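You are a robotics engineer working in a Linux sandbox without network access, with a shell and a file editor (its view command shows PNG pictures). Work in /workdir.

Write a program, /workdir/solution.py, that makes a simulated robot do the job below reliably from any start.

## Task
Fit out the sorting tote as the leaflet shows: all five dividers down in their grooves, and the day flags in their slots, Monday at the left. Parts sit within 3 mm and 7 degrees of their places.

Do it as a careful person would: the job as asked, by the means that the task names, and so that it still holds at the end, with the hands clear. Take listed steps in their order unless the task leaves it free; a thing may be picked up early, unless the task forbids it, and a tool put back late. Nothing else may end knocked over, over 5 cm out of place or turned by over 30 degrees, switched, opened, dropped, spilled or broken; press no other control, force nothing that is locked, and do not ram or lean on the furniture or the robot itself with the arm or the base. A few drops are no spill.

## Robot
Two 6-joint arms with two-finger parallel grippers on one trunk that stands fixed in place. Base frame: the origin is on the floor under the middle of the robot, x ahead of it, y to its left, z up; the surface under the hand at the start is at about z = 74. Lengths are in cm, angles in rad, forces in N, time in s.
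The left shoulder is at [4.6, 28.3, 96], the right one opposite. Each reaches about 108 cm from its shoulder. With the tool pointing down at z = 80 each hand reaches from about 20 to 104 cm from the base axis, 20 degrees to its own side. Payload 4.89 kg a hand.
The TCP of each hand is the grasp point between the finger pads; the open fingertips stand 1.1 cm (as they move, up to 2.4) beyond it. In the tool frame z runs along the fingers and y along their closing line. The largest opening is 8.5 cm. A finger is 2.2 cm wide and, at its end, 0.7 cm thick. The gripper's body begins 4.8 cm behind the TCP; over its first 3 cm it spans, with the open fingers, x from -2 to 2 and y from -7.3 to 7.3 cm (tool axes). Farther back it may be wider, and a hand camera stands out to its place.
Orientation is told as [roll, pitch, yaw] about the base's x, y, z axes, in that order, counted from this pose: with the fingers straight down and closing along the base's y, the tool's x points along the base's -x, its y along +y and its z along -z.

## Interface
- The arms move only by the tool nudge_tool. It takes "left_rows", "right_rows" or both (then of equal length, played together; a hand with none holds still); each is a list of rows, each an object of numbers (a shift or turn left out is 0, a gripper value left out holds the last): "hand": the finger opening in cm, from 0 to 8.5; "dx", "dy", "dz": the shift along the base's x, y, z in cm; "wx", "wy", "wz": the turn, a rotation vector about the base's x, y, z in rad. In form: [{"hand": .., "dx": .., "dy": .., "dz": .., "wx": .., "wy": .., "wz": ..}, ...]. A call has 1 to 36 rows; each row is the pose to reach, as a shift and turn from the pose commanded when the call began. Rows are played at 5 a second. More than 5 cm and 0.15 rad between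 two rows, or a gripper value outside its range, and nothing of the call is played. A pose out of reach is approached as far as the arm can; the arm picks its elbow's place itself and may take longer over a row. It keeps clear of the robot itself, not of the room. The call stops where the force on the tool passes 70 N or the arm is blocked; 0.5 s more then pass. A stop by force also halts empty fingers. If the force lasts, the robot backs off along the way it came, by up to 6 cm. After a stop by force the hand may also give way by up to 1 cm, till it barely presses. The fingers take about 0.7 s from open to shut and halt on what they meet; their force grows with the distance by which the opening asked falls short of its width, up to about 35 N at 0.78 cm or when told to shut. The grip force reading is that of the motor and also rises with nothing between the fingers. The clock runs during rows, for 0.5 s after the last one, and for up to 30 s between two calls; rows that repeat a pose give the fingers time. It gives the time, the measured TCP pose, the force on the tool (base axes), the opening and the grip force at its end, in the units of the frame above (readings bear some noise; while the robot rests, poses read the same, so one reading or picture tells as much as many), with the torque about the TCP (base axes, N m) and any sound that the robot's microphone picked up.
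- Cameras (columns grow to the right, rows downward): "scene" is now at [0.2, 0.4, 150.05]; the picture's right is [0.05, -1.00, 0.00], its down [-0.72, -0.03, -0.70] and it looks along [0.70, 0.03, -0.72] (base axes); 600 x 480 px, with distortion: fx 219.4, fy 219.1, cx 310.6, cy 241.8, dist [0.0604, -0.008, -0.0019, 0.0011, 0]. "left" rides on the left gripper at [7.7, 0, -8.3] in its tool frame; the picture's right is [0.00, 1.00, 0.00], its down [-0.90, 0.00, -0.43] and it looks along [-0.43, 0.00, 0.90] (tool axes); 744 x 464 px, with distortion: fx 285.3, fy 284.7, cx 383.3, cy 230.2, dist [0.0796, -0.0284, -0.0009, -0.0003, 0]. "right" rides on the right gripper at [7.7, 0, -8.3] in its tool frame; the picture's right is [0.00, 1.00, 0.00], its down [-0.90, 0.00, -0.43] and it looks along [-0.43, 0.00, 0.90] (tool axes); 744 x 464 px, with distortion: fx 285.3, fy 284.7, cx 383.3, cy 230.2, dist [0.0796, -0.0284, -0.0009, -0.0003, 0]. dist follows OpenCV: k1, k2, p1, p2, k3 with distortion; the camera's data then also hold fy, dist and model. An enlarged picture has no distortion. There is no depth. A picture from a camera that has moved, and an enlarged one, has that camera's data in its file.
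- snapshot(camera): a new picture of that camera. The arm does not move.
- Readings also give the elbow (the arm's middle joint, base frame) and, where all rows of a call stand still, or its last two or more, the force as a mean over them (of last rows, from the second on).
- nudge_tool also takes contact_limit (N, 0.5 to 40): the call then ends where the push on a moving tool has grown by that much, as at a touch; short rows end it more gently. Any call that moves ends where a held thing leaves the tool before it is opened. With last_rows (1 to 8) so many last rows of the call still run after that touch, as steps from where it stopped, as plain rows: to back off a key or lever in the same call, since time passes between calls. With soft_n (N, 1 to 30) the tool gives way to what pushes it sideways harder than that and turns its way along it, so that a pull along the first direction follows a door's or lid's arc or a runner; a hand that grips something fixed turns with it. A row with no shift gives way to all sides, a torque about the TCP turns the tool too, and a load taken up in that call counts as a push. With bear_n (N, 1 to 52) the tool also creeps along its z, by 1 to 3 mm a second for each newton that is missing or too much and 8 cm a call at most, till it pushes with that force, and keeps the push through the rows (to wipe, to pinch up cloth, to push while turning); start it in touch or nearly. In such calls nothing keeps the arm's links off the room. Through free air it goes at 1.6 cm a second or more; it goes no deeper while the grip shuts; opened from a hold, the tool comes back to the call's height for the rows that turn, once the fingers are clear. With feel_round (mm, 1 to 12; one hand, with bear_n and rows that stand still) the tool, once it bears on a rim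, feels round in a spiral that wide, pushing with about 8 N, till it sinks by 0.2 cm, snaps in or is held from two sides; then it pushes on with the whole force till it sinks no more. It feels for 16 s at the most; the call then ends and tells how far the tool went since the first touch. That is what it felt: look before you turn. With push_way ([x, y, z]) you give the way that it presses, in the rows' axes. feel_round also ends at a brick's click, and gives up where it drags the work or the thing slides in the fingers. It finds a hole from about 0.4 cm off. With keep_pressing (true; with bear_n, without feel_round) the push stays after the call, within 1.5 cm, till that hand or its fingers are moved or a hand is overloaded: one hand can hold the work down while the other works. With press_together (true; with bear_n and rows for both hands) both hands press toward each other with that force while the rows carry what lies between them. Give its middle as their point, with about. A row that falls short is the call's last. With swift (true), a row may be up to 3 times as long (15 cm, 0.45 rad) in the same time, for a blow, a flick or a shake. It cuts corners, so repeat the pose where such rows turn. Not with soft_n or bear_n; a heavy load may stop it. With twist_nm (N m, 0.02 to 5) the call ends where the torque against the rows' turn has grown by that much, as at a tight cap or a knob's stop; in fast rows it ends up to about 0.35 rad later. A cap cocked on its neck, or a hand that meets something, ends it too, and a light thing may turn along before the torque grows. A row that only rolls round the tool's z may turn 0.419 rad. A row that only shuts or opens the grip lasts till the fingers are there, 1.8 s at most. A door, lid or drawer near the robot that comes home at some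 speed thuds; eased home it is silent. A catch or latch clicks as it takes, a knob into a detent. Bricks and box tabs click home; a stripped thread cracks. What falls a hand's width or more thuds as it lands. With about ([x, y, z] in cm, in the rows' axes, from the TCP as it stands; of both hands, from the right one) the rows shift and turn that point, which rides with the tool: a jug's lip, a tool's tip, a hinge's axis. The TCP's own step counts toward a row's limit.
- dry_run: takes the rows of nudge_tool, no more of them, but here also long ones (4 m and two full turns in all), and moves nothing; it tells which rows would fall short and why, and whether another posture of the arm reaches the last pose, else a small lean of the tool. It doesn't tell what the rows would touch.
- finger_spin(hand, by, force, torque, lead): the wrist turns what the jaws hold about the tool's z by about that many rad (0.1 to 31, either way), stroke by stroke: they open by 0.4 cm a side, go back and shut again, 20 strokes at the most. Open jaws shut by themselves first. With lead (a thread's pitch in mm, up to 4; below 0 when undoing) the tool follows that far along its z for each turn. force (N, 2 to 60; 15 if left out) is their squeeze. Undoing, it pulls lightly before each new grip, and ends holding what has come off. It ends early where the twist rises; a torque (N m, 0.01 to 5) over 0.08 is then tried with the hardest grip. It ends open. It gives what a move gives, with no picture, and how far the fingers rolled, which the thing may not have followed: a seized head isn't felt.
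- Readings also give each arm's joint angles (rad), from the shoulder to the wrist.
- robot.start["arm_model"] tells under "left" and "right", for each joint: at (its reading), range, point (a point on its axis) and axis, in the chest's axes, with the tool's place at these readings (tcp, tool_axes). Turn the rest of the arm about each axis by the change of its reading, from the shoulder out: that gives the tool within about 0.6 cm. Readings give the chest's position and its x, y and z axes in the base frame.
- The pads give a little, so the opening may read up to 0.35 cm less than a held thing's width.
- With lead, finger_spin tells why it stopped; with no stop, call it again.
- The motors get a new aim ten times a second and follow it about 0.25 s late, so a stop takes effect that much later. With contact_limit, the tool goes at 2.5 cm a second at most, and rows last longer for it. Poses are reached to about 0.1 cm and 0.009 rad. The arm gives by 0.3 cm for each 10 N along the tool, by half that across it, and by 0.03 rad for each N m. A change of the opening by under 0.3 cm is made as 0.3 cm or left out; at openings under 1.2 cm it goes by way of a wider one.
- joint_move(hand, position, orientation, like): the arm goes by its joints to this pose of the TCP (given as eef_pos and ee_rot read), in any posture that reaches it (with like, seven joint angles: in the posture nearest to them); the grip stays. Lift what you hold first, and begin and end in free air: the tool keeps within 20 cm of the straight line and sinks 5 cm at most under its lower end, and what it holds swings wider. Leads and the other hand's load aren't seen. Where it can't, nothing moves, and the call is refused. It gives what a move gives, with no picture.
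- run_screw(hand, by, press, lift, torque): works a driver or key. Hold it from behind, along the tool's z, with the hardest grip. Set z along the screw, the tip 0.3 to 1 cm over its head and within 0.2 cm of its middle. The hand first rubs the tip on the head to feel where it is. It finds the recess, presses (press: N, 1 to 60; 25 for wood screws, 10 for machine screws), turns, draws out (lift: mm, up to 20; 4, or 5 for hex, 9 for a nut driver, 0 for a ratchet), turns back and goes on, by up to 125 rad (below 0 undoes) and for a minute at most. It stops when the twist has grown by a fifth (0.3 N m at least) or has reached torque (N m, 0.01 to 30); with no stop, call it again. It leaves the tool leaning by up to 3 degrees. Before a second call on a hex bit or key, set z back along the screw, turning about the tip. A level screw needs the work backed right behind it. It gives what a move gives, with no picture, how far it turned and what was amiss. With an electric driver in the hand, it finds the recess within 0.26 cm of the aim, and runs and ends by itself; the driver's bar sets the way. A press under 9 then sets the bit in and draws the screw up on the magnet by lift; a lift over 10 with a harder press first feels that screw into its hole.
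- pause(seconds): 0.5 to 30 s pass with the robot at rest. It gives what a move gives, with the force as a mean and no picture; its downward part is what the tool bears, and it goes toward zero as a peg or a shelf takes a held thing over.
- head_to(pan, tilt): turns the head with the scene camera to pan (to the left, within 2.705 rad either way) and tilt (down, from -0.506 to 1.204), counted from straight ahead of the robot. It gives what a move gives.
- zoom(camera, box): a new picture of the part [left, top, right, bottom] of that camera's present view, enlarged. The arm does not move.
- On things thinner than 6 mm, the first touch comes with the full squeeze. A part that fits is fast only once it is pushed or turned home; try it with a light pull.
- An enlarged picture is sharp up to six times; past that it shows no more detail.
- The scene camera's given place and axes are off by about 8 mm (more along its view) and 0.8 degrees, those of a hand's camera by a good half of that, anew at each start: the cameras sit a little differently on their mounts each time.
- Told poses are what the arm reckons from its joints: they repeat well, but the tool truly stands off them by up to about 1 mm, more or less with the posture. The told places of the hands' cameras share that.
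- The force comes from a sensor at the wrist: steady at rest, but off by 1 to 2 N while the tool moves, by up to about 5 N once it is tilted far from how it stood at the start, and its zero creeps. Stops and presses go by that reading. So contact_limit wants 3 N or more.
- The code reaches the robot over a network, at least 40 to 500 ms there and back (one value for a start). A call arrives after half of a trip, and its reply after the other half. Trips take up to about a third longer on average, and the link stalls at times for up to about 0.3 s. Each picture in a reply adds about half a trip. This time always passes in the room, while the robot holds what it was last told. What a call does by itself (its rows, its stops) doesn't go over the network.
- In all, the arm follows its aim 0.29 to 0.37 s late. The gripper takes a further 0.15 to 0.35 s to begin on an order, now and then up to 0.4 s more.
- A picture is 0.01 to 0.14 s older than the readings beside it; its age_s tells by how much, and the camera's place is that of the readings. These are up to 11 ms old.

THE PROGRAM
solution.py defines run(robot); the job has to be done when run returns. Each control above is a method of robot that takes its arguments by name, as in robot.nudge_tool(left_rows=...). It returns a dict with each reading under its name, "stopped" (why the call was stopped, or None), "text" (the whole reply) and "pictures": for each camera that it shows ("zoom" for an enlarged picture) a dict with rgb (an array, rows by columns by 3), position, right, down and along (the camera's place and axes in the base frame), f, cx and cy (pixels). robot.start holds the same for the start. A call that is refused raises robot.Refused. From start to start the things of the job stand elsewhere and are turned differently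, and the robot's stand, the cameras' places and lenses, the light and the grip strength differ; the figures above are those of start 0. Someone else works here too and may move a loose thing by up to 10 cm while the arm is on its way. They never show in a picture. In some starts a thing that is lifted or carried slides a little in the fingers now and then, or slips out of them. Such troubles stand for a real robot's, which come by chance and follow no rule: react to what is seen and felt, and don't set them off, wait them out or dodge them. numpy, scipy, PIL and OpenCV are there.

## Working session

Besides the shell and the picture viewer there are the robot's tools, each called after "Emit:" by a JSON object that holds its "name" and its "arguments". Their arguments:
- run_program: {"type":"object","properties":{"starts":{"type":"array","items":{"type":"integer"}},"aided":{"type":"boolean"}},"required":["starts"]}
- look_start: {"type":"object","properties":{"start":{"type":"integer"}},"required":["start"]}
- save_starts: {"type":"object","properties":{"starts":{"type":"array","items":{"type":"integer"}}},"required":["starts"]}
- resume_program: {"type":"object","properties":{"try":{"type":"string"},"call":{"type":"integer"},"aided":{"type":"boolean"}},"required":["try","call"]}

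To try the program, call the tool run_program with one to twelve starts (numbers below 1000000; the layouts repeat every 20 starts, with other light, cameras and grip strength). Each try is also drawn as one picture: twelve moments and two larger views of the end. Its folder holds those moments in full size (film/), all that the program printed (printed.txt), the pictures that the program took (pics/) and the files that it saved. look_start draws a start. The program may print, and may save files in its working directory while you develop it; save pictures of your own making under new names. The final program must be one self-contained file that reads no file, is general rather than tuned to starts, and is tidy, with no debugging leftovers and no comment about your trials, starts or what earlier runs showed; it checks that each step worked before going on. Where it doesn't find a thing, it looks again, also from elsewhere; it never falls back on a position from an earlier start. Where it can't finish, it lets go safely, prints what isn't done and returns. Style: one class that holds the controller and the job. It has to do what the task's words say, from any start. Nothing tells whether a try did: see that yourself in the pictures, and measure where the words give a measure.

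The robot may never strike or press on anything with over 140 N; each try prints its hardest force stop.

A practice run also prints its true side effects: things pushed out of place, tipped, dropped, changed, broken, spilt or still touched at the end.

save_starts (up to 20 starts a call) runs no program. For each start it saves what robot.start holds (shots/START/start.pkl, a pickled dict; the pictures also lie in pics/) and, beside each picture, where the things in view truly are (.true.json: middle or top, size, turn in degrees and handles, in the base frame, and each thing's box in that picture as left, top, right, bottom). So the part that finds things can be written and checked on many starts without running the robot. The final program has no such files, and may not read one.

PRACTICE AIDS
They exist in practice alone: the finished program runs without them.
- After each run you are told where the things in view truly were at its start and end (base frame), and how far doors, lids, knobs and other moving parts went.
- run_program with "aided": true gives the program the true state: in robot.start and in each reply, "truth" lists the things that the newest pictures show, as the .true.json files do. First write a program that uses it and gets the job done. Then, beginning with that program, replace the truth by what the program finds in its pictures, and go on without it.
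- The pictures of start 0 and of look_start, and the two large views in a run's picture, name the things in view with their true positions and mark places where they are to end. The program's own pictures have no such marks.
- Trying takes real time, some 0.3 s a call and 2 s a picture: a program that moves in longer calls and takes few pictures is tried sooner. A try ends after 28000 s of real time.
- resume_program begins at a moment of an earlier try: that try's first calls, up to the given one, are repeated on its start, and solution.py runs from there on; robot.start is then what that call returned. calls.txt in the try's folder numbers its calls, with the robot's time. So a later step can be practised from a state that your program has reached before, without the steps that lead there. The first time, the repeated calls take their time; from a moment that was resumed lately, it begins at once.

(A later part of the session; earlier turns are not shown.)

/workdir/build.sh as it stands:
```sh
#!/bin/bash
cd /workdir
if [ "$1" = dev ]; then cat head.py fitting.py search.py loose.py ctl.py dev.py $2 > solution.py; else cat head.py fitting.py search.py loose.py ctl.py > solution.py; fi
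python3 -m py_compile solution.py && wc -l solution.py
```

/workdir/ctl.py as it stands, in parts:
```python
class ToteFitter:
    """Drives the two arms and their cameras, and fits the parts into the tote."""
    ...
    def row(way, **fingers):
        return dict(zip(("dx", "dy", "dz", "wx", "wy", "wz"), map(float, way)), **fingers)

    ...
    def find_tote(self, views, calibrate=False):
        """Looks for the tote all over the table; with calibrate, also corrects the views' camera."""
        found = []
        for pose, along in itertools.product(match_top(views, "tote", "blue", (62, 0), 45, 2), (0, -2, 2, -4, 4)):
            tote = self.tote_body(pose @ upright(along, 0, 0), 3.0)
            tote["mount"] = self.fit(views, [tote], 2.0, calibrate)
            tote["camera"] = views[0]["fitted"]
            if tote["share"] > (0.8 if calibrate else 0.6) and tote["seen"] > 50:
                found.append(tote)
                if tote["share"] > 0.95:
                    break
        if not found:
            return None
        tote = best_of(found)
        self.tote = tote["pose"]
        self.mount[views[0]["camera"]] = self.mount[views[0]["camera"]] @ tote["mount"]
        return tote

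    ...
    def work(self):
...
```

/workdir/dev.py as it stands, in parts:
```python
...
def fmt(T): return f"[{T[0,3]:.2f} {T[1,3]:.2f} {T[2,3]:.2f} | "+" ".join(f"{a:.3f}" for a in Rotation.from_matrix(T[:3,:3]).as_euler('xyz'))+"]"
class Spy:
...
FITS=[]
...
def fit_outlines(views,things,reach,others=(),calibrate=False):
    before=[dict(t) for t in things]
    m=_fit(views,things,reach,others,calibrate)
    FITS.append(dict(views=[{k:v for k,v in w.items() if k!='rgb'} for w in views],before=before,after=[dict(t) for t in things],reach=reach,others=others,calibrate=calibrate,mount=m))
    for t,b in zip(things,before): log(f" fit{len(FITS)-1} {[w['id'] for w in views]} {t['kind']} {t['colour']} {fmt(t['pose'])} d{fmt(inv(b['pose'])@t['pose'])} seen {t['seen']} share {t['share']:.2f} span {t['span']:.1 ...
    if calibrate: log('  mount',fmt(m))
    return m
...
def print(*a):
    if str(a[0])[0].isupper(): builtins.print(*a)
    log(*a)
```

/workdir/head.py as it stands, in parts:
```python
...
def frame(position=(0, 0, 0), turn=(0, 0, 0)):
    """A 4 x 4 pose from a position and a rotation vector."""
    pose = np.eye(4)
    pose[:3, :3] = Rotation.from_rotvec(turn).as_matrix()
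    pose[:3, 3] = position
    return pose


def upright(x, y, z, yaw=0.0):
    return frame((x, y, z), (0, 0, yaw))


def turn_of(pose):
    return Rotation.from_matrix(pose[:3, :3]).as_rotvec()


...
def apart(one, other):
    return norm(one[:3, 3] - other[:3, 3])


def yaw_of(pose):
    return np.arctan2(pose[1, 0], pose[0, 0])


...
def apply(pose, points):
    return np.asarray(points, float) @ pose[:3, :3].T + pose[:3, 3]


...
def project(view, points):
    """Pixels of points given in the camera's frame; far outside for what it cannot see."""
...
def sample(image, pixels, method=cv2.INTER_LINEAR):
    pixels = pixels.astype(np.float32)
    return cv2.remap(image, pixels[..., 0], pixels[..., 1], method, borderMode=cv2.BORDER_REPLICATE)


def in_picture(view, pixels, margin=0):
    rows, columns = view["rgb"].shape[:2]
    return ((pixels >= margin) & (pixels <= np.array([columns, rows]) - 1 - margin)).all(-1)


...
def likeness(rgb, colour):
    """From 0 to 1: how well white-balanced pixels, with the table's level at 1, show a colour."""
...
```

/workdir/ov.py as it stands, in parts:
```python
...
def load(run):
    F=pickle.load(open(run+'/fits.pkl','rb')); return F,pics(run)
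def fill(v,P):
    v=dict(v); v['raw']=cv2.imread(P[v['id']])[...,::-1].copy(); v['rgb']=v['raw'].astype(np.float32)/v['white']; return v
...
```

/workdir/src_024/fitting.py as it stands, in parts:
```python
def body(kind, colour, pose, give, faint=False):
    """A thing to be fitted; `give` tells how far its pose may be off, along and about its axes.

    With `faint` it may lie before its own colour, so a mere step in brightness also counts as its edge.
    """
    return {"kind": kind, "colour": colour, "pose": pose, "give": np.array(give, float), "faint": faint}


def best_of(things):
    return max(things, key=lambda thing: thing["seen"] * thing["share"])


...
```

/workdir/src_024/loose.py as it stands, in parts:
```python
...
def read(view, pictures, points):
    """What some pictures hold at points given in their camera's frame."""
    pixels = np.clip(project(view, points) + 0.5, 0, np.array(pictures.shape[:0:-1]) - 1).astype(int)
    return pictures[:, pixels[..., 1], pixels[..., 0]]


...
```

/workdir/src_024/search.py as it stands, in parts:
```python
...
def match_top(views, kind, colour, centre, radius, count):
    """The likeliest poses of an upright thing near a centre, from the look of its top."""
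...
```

View /workdir/v/m.jpg

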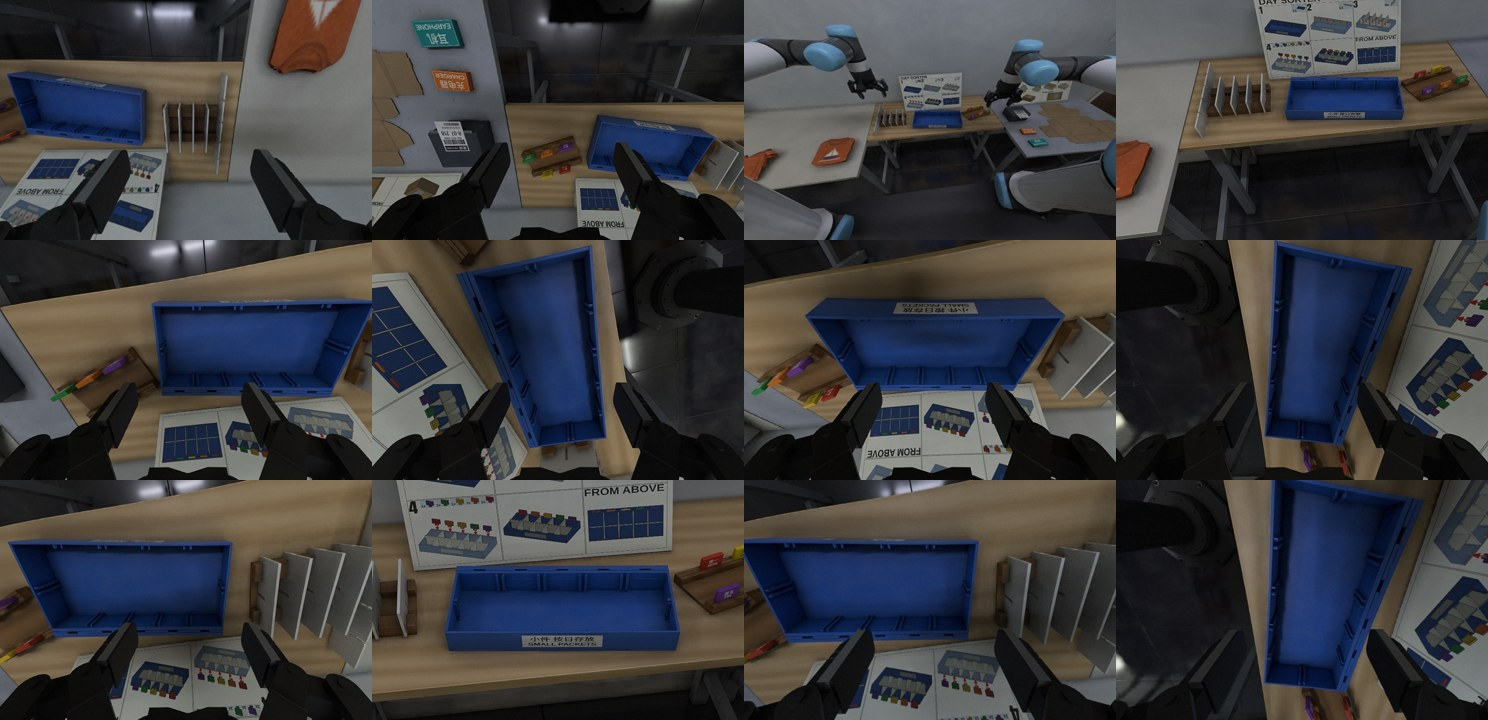

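```bash
cd /workdir && cat > exp10.py <<'EOF'

def run(robot):
    R=Spy(robot)
    try:
        J=ToteFitter(R); J.fit_out=lambda: builtins.print('calibrated',fmt(J.tote)); J.work()
    finally: pickle.dump(FITS,open('fits.pkl','wb'))
EOF
./build.sh dev exp10.py; sed -n 1,200p search.py | grep -n "def white_of" -A22; cat ov.py
```

```text
1282 solution.py
3:def white_of(rgb):
4-    """The colour that a camera gives to white, judged by the table's wood."""
5-    rgb = cv2.blur(rgb, (5, 5))[::2, ::2].reshape(-1, 3) + 1.0
6-    red, blue = np.log(rgb[:, 0] / rgb[:, 1]), np.log(rgb[:, 2] / rgb[:, 1])
7-    wood = (red - blue > 0.2) & (red - blue < 0.6) & (red > -0.02) & (red < 0.3) & (rgb[:, 1] > 70)
8-    return (np.median(rgb[wood], 0) / WOOD_TINT).astype(np.float32)
9-
10-
11-def match_top(views, kind, colour, centre, radius, count):
12-    """The likeliest poses of an upright thing near a centre, from the look of its top."""
13-    foot, level, length, width, border = TOPS[kind]
14-    step = min(border / 3, 0.4)
15-    axis = np.arange(-radius, radius, step)
16-    ground = np.stack([*np.meshgrid(axis + centre[0], axis + centre[1]), np.full((len(axis),) * 2, level)], -1)
17-    shown = np.zeros(ground.shape[:2], np.float32)
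18-    for view in views:
19-        pixels = project(view, apply(inv(view["pose"]), ground))
20-        rgb = sample(view["rgb"], pixels)
21-        bright = rgb[..., 1] if colour == "grey" else 1
22-        shown += likeness(rgb, colour) * bright * in_picture(view, pixels) / len(views)
23-    along, across, rim = (int(size / step / 2) * 2 + 1 for size in (length, width, border))
24-    best, turn = np.zeros_like(shown), np.zeros_like(shown)
25-    for yaw in np.arange(-np.pi / 2, np.pi / 2, min(border / length, 0.1)):
import sys,glob,pickle,re,os,numpy as np,cv2
exec(open('head.py').read()); exec(open('fitting.py').read()); exec(open('search.py').read())
from mont import mont
def pics(run): return [f for f in sorted(glob.glob(run+'/pics/*.png')) if not os.path.basename(f).startswith('000')]
def load(run):
    F=pickle.load(open(run+'/fits.pkl','rb')); return F,pics(run)
def fill(v,P):
    v=dict(v); v['raw']=cv2.imread(P[v['id']])[...,::-1].copy(); v['rgb']=v['raw'].astype(np.float32)/v['white']; return v
def draw(v,things,others,mount=np.eye(4)):
    im=v['raw'].copy(); cam=v.get('fitted',v['pose']@mount)
    for t in things:
        hid=[(u['pose'],BOXES[u['kind']]) for u in things if u is not t]
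        pts,px,n=outline(v,cam,t,[*hid,*others,*v['hands']])
        if not len(pts): continue
        m=find_edges(v,{'faint':False,**t},px,n,np.full(len(px),2.5))
        for p,e in zip(px,m): cv2.circle(im,tuple(np.round(p*8).astype(int)),6,(0,255,0) if abs(e)<1 else (255,255,0) if np.isfinite(e) else (255,0,0),-1,shift=3)
    return im
if __name__=='__main__':
    run=sys.argv[1]; F,P=load(run); ims=[]
    for a in sys.argv[2:]:
        if a[0]=='p': ims.append((cv2.imread(P[int(a[1:])])[...,::-1].copy(),a)); continue
        f=F[int(a)]
        for v in f['views']: v=fill(v,P); ims.append((draw(v,f['after'],f['others'],f['mount']),f"fit{a} p{v['id']}"))
    n=len(ims); mont(ims,'v/m.jpg',3 if n>4 else 2,0.8 if n>4 else 1,1.2)
```

Emit:
{"name": "run_program", "arguments": {"starts": [346], "aided": true}}

```text
start 346: the program ran to its end; ended at 294 s after 102 calls; force stops 0; side effects: none; picture: runs/031_start346/film.png
truly, at the start (base frame, cm): sorting tote middle [68.3, -11.3, 76.5], turned -98.0 degrees; long divider middle [73.1, 27.5, 77.8], turned 0.0 degrees; short divider middle [73.1, 23.5, 77.8], turned 0.0 degrees; short divider middle [73.1, 19.5, 77.8], turned 0.0 degrees; short divider middle [73.1, 15.5, 77.8], turned 0.0 degrees; short divider middle [73.0, 11.5, 77.8], turned 0.0 degrees; red day flag middle [75.6, -35.6, 77.0], turned -71.0 degrees; orange day flag middle [69.1, -41.2, 77.0], turned -71.0 degrees; yellow day flag middle [77.6, -41.5, 77.0], turned -71.0 degrees; green day flag middle [71.1, -47.0, 77.0], turned -71.0 degrees; purple day flag middle [67.0, -35.4, 77.0], turned -71.0 degrees; divider stand middle [73.1, 19.5, 75.2], turned -90.0 degrees; return label middle [60.9, -64.5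, 81.5], turned -90.0 degrees; flag stand middle [72.8, -39.9, 75.1], turned -71.0 degrees; charger box middle [48.3, -64.5, 75.0], turned -94.0 degrees; earphone box middle [38.3, -64.5, 74.9], turned -87.0 degrees
truly, at the end (base frame, cm): sorting tote middle [68.3, -11.3, 76.5], turned -98.0 degrees; long divider middle [73.1, 27.5, 77.8], turned 0.0 degrees; short divider middle [73.1, 23.5, 77.8], turned 0.0 degrees; short divider middle [73.1, 19.5, 77.8], turned 0.0 degrees; short divider middle [73.1, 15.5, 77.8], turned 0.0 degrees; short divider middle [73.0, 11.5, 77.8], turned 0.0 degrees; red day flag middle [75.6, -35.6, 77.0], turned -71.0 degrees; orange day flag middle [69.1, -41.2, 77.0], turned -71.0 degrees; yellow day flag middle [77.6, -41.5, 77.0], turned -71.0 degrees; green day flag middle [71.1, -47.0, 77.0], turned -71.0 degrees; purple day flag middle [67.0, -35.4, 77.0], turned -71.0 degrees; folded orange t-shirt middle [48.3, 47.7, 77.0], turned -89.0 degrees; folded orange t-shirt middle [48.9, 48.3, 75.0], turned -91.0 degrees; return label middle [60.9, -64.5, 81.5], turned -90.0 degrees; charger box middle [48.3, -64.5, 75.0], turned -94.0 degrees; earphone box middle [38.3, -64.5, 74.9], turned -87.0 degrees
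The tote was not found.
Not done: long divider, short divider 1, short divider 2, short divider 3, short divider 4, red flag, orange flag, yellow flag, green flag, purple flag
```

```bash
cd /workdir && grep "fit[0-9]\|mount\|> find_tote\|> calibrate" runs/031_start346/log.txt | cut -c1-175 | head -60
```

```text
 fit0 [0] tote blue [68.46 -11.53 74.00 | -0.000 0.000 -0.152] d[0.61 0.38 0.00 | -0.000 0.000 0.019] seen 193 share 1.00 span 1.0 sp [1.072 1.489 0.03  0.    0.    0.018]
> find_tote  = obj 
 fit1 [1, 2, 3, 4, 5] tote blue [68.32 -11.30 74.00 | -0.000 0.000 -0.148] d[0.50 0.19 -0.00 | -0.000 0.000 0.023] seen 773 share 0.98 span 1.0 sp [0.022 0.022 0.029 0.    0. 
  mount [0.19 0.47 0.09 | -0.001 0.004 0.002]
> find_tote  = obj 
> calibrate_hand  = obj 
 fit2 [6] tote blue [68.30 -11.46 74.00 | -0.000 0.000 -0.153] d[0.83 0.48 0.00 | -0.000 0.000 0.018] seen 193 share 1.00 span 1.0 sp [0.99  1.482 0.03  0.    0.    0.018]
> find_tote  = obj 
 fit3 [7, 8, 9, 10, 11] tote blue [65.26 -16.43 74.00 | 0.000 0.000 0.604] d[-0.01 0.22 -0.00 | 0.000 0.000 -0.025] seen 11 share 0.01 span 0.3 sp [0.072 0.171 0.03  0.    0. 
  mount [-0.10 -0.22 -0.36 | -0.004 0.001 -0.009]
 fit4 [7, 8, 9, 10, 11] tote blue [63.75 -17.21 74.00 | -0.000 0.000 0.553] d[0.31 0.48 0.00 | -0.000 0.000 -0.077] seen 23 share 0.03 span 0.4 sp [0.054 0.061 0.03  0.    0. 
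  mount [-0.42 -0.03 0.06 | -0.011 0.001 0.015]
 fit5 [7, 8, 9, 10, 11] tote blue [67.37 -14.94 74.00 | 0.000 -0.000 0.563] d[0.57 0.18 -0.00 | 0.000 -0.000 -0.067] seen 13 share 0.02 span 0.3 sp [0.12  0.113 0.03  0.    0.
  mount [-0.24 -0.07 -0.25 | -0.007 0.009 -0.007]
 fit6 [7, 8, 9, 10, 11] tote blue [61.97 -19.54 74.00 | -0.000 0.000 0.678] d[-0.50 -0.36 0.00 | -0.000 0.000 0.049] seen 13 share 0.02 span 0.3 sp [0.105 0.11  0.03  0.    0.
  mount [-0.11 -0.03 -0.81 | -0.003 0.003 -0.006]
 fit7 [7, 8, 9, 10, 11] tote blue [68.46 -14.34 74.00 | -0.000 0.000 0.596] d[-0.20 0.03 -0.00 | -0.000 0.000 -0.033] seen 14 share 0.02 span 0.4 sp [0.073 0.049 0.03  0.    0
  mount [-0.60 0.09 -0.04 | -0.006 -0.001 0.012]
 fit8 [7, 8, 9, 10, 11] tote blue [67.31 -3.77 74.00 | -0.000 0.000 -0.970] d[0.03 -0.62 -0.00 | -0.000 0.000 0.001] seen 12 share 0.02 span 0.2 sp [0.049 0.062 0.03  0.    0.
  mount [-0.11 0.10 0.14 | 0.004 -0.006 0.008]
 fit9 [7, 8, 9, 10, 11] tote blue [66.80 -1.76 74.00 | -0.000 -0.000 -0.980] d[0.09 0.10 -0.00 | -0.000 -0.000 -0.009] seen 13 share 0.02 span 0.2 sp [0.056 0.087 0.03  0.    
  mount [-0.16 0.41 -0.14 | -0.002 0.004 -0.006]
 fit10 [7, 8, 9, 10, 11] tote blue [69.20 -5.01 74.00 | -0.000 0.000 -0.998] d[0.12 0.24 0.00 | -0.000 0.000 -0.028] seen 12 share 0.02 span 0.2 sp [0.187 0.078 0.03  0.    0.
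  mount [-0.27 0.09 -0.32 | -0.010 0.008 -0.004]
 fit11 [7, 8, 9, 10, 11] tote blue [65.79 -1.06 74.00 | -0.000 0.000 -0.878] d[0.93 -0.34 -0.00 | -0.000 0.000 0.093] seen 7 share 0.01 span 0.2 sp [0.519 0.512 0.03  0.    0.
  mount [-0.17 -0.13 -0.18 | 0.009 -0.004 0.002]
 fit12 [7, 8, 9, 10, 11] tote blue [69.86 -6.44 74.00 | -0.000 -0.000 -1.029] d[-0.33 -0.01 -0.00 | -0.000 -0.000 -0.058] seen 15 share 0.02 span 0.4 sp [0.061 0.051 0.03  0. 
  mount [-0.39 -0.44 -0.05 | -0.003 0.008 0.005]
> find_tote  = None 
> calibrate_hand  = None 
 fit13 [12] tote blue [68.30 -11.27 74.01 | 0.000 0.000 -0.149] d[0.54 -0.19 0.01 | 0.000 0.000 0.022] seen 184 share 1.00 span 1.0 sp [0.054 0.056 0.024 0.    0.    0.002]
> find_tote  = obj 
 fit14 [13, 14, 15, 16, 17] tote blue [68.33 -11.29 74.00 | -0.000 0.000 -0.147] d[0.11 0.13 0.00 | -0.000 0.000 0.024] seen 788 share 0.99 span 1.0 sp [0.022 0.022 0.029 0.  
  mount [-0.02 -0.01 0.00 | -0.000 0.001 -0.002]
> find_tote  = obj 
> calibrate_hand  = obj 
 fit15 [18] tote blue [68.30 -11.46 74.00 | -0.000 0.000 -0.153] d[0.82 0.49 0.00 | -0.000 0.000 0.018] seen 193 share 1.00 span 1.0 sp [0.99  1.482 0.03  0.    0.    0.018]
> find_tote  = obj 
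 fit16 [19, 20, 21, 22, 23] tote blue [65.28 -16.27 74.00 | -0.000 0.000 0.611] d[0.10 0.33 0.00 | -0.000 0.000 -0.018] seen 15 share 0.02 span 0.6 sp [0.065 0.046 0.03  0.   
  mount [-0.25 -0.09 -0.18 | -0.013 0.002 0.017]
 fit17 [19, 20, 21, 22, 23] tote blue [64.03 -17.44 74.00 | 0.000 0.000 0.582] d[0.39 0.12 -0.00 | 0.000 0.000 -0.047] seen 19 share 0.02 span 0.3 sp [0.134 0.296 0.03  0.    
  mount [-0.32 0.21 -0.25 | -0.011 -0.001 0.006]
 fit18 [19, 20, 21, 22, 23] tote blue [67.16 -14.67 74.00 | 0.000 0.000 0.574] d[0.56 0.53 0.00 | 0.000 0.000 -0.055] seen 13 share 0.02 span 0.4 sp [0.071 0.047 0.03  0.    0
  mount [0.28 -0.16 -0.11 | -0.009 0.003 0.007]
 fit19 [19, 20, 21, 22, 23] tote blue [62.03 -18.82 74.00 | 0.000 0.000 0.664] d[-0.03 0.18 -0.00 | 0.000 0.000 0.035] seen 12 share 0.02 span 0.4 sp [0.196 0.147 0.03  0.    
  mount [-0.27 0.02 -0.12 | -0.011 0.002 0.002]
 fit20 [19, 20, 21, 22, 23] tote blue [68.39 -14.41 74.00 | 0.000 -0.000 0.613] d[-0.29 0.01 -0.00 | 0.000 -0.000 -0.017] seen 14 share 0.02 span 0.4 sp [0.061 0.049 0.03  0. 
  mount [-0.41 0.42 0.07 | 0.005 -0.001 0.003]
 fit21 [19, 20, 21, 22, 23] tote blue [67.04 -3.30 74.00 | -0.000 0.000 -0.917] d[-0.51 -0.58 -0.00 | -0.000 0.000 0.054] seen 24 share 0.03 span 0.4 sp [0.127 0.08  0.03  0. 
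  mount [0.01 -0.76 -0.21 | 0.001 -0.005 0.011]
 fit22 [19, 20, 21, 22, 23] tote blue [66.52 -1.52 74.00 | -0.000 0.000 -0.956] d[-0.28 0.00 -0.00 | -0.000 0.000 0.015] seen 13 share 0.02 span 0.3 sp [0.167 0.094 0.03  0.  
  mount [0.05 -0.10 0.02 | 0.015 -0.005 0.009]
 fit23 [19, 20, 21, 22, 23] tote blue [69.60 -4.42 74.00 | -0.000 0.000 -0.976] d[-0.14 0.91 -0.00 | -0.000 0.000 -0.005] seen 10 share 0.02 span 0.2 sp [0.299 0.294 0.03  0. 
  mount [0.26 0.04 -0.50 | 0.010 0.010 0.012]
 fit24 [19, 20, 21, 22, 23] tote blue [66.67 -0.80 74.00 | 0.000 0.000 -0.915] d[1.22 0.54 0.00 | 0.000 0.000 0.056] seen 8 share 0.01 span 0.2 sp [0.437 0.444 0.03  0.    0. 
  mount [0.06 -0.10 0.26 | 0.001 -0.002 0.011]
 fit25 [19, 20, 21, 22, 23] tote blue [69.96 -6.50 74.00 | 0.000 0.000 -0.948] d[-0.22 0.03 -0.00 | 0.000 0.000 0.023] seen 12 share 0.02 span 0.4 sp [0.122 0.073 0.03  0.    
  mount [0.43 0.04 -0.05 | 0.003 -0.009 -0.012]
> find_tote  = None 
> calibrate_hand  = None 
```

```bash
cd /workdir && sed -n 25,45p search.py; cat > dbg346.py <<'EOF'
import sys; sys.argv=['x']
exec(open('ov.py').read().split("if __name__")[0])
F,P=load('runs/031_start346')
ims=[]
for n in (1,3):
    V=[fill(v,P) for v in F[n]['views']]
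    print('white',V[0]['white'])
    step=.4; axis=np.arange(-45,45,step)
    ground=np.stack([*np.meshgrid(axis+62,axis),np.full((len(axis),)*2,78.2)],-1)
    tot=0
    for v in V:
        px=project(v,apply(inv(v['pose']),ground)); tot=tot+likeness(sample(v['rgb'],px),'blue')*in_picture(v,px)/5
    ims.append(cv2.resize((np.dstack([tot]*3)*255).astype(np.uint8),(464,464)))
    ims.append((np.dstack([likeness(V[0]['rgb'],'blue')]*3)*255).astype(np.uint8))
    print([np.round([*p[:2,3],yaw_of(p)],2) for p in match_top(V,'tote','blue',(62,0),45,2)])
    hsv=cv2.cvtColor(V[0]['rgb']+np.float32(.02),cv2.COLOR_RGB2HSV); m=likeness(V[0]['rgb'],'blue')>.5; print(np.percentile(hsv[m],[5,50,95],axis=0))
cv2.imwrite('v/m.jpg',np.vstack([np.hstack(ims[:2]),np.hstack(ims[2:])]))
EOF
python3 dbg346.py
```

```text
    for yaw in np.arange(-np.pi / 2, np.pi / 2, min(border / length, 0.1)):
        warp = cv2.getRotationMatrix2D((len(axis) / 2,) * 2, np.degrees(yaw), 1)
        turned = cv2.warpAffine(shown, warp, shown.shape)
        sides = cv2.blur(turned, (rim, rim))
        sides = [np.roll(sides, sign * ((across + rim) // 2), 0) for sign in (-1, 1)]
        bar = cv2.blur(turned, (rim, across)) - np.maximum(*sides) / 2 - sum(sides) / 4
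        bar = np.clip(bar, 0, 0.5 if colour == "grey" else 1)
        ends = cv2.blur(bar, (2 * rim + 1, 1))
        ends = [np.roll(ends, sign * (along // 2 + rim + 1), 1) for sign in (-1, 1)]
        score = cv2.blur(bar, (along, 1)) - sum(ends) / 3
        score = cv2.warpAffine(score, warp, shown.shape, flags=cv2.WARP_INVERSE_MAP | cv2.INTER_LINEAR)
        turn[score > best] = yaw
        best = np.maximum(best, score)
    poses = []
    while len(poses) < count and best.max() > 0.06:
        peak = np.unravel_index(best.argmax(), best.shape)
        poses.append(upright(*ground[peak][:2], foot, turn[peak]))
        offset = abs(apply(inv(poses[-1]), ground))
        best[(offset[..., 0] < length / 2) & (offset[..., 1] < width / 2 + 2 * border)] = 0
    return poses
white [86.00008 82.      73.19556]
[array([ 67.8 , -11.4 ,  -0.17]), array([ 96.2 , -29.  ,   1.13])]
[[220.50480652   0.43699682   0.51183313]
 [223.13365173   0.73594439   1.0856384 ]
 [225.42895508   0.889503     1.57747161]]
white [93.16675  91.       82.490234]
[array([ 65.4 , -16.6 ,   0.63]), array([67.8 , -3.4 , -0.97])]
[[221.39463806   0.44459847   0.38367942]
 [224.02755737   0.75167334   0.96556646]
 [228.11151123   0.91153723   1.32924592]]
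```

View /workdir/v/m.jpg

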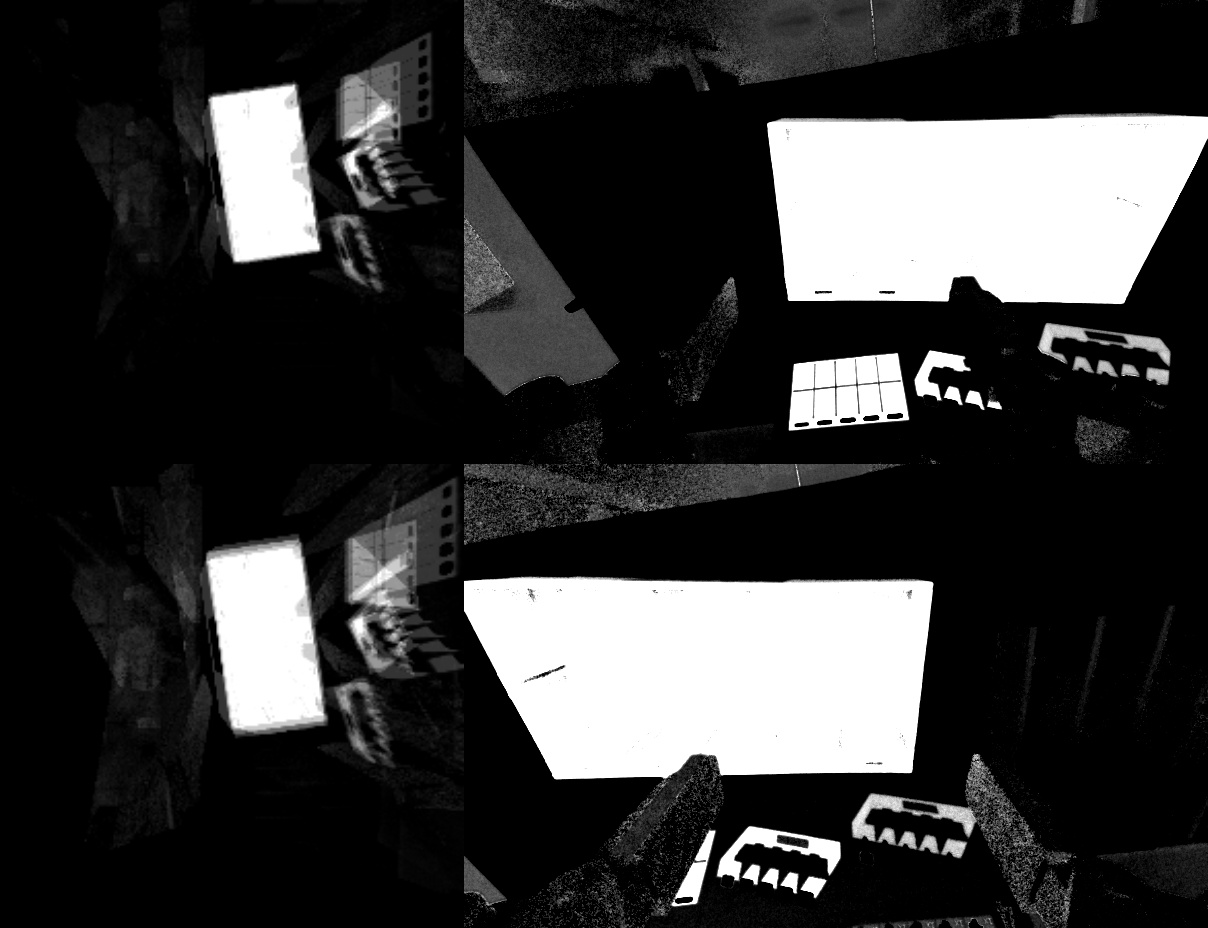

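```bash
cd /workdir && cat > cal346.py <<'EOF'
import sys,itertools
exec(open('ov.py').read().split("if __name__")[0])
def find(views,guesses,reach):
    found=[];n=0
    for pose,along in itertools.product(guesses,(0,-2,2,-4,4)):
        t=body('tote','blue',pose@upright(along,0,0),(3,3,.03,0,0,.18)); n+=1
        t['mount']=fit_outlines(views,[t],reach,[],True)
        if t['share']>.8 and t['seen']>50:
            found.append(t)
            if t['share']>.95: break
    return (best_of(found) if found else None),n
F,P=load('runs/031_start346')
V=[fill(v,P) for v in F[3]['views']]
for reach in (2,3):
    t,n=find(V,[F[2]['after'][0]['pose']],reach)
    print(reach,n,t and (t['pose'][:3,3].round(2),round(t['share'],2),t['mount'][:3,3].round(2),turn_of(t['mount']).round(3)))
rng=np.random.default_rng(int(sys.argv[1])); tally={}
for run in sys.argv[2:]:
    F,P=load(run)
    for f in [f for f in F if f['calibrate'] and f['after'][0]['share']>.95][:2]:
        V0=[fill(v,P) for v in f['views']]; true=f['after'][0]['pose']
        for k in range(4):
            err=frame(rng.normal(0,(.7,.7,1.4)),rng.normal(0,.014,3))
            V=[dict(v,pose=v['pose']@f['mount']@err) for v in V0]
            known=upright(*rng.normal(0,1.3,2),0)@true@upright(0,0,0,rng.normal(0,.02))
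            mt=match_top(V,'tote','blue',(62,0),45,2); row=[]
            for name,g,r in (('old',mt,2),('new2',[known,*mt],2),('new3',[known,*mt],3)):
                t,n=find(V,g,r); ok=t is not None and apart(t['pose'],true)<.1
                tally.setdefault(name,[]).append((ok,t is not None and not ok,n)); row.append(ok)
            if not all(row): print(run,err[:3,3].round(1),row,flush=True)
for k,v in tally.items(): print(k,len(v),'ok, wrong, fits',np.sum(v,0))
EOF
export OMP_NUM_THREADS=1; (timeout 560 python3 cal346.py 1 runs/028_start19 runs/028_start11 runs/028_start0 > v/c1.txt 2>&1 &) ; timeout 560 python3 cal346.py 2 runs/029_start4 runs/026_start239 runs/023_start15 runs/023_start16 runs/022_start7 > v/c2.txt 2>&1; sleep 5; cat v/c1.txt v/c2.txt
```

```text
2 1 (array([ 68.29, -11.29,  74.  ]), np.float64(0.99), array([0.08, 0.26, 1.74]), array([0.   , 0.005, 0.007]))
3 1 (array([ 68.29, -11.29,  74.  ]), np.float64(0.99), array([0.08, 0.26, 1.74]), array([0.   , 0.005, 0.007]))
old 24 ok, wrong, fits [24  0 24]
new2 24 ok, wrong, fits [24  0 26]
new3 24 ok, wrong, fits [24  0 25]
2 1 (array([ 68.29, -11.29,  74.  ]), np.float64(0.99), array([0.08, 0.26, 1.74]), array([0.   , 0.005, 0.007]))
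3 1 (array([ 68.29, -11.29,  74.  ]), np.float64(0.99), array([0.08, 0.26, 1.74]), array([0.   , 0.005, 0.007]))
runs/029_start4 [-0.1  0.6 -1.6] [False, np.True_, np.True_]
runs/029_start4 [-0.1  0.5 -1.5] [False, np.True_, np.True_]
runs/026_start239 [-0.4 -0.4 -1.9] [False, np.True_, np.True_]
runs/023_start16 [ 0.4 -0.4 -2.5] [False, np.True_, np.True_]
runs/023_start16 [-0.3  0.5 -3.2] [False, np.True_, np.True_]
runs/023_start16 [ 0.1  0.6 -1.2] [False, np.True_, np.True_]
runs/023_start16 [-1.   0.3 -1.8] [False, np.True_, np.True_]
runs/022_start7 [-0.9 -0.9 -2.4] [False, np.True_, np.True_]
runs/022_start7 [ 0.2  0.8 -1.7] [False, np.True_, np.True_]
old 40 ok, wrong, fits [ 31   0 121]
new2 40 ok, wrong, fits [40  0 44]
new3 40 ok, wrong, fits [40  0 41]
```

```bash
cd /workdir && python3 - <<'EOF'
s=open('ctl.py').read()
a='''        found = []
        for pose, along in itertools.product(match_top(views, "tote", "blue", (62, 0), 45, 2), (0, -2, 2, -4, 4)):
'''
b='''        found, poses = [], match_top(views, "tote", "blue", (62, 0), 45, 2)
        # A camera that sits off its told place can mislead the search, so the last sighting goes first.
        for pose, along in itertools.product([self.tote, *poses] if calibrate else poses, (0, -2, 2, -4, 4)):
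'''
assert s.count(a)==1
open('ctl.py','w').write(s.replace(a,b))
EOF
./build.sh && cp solution.py clean_032.py && awk 'length>120' solution.py | wc -l
```

```text
1211 solution.py
0
```

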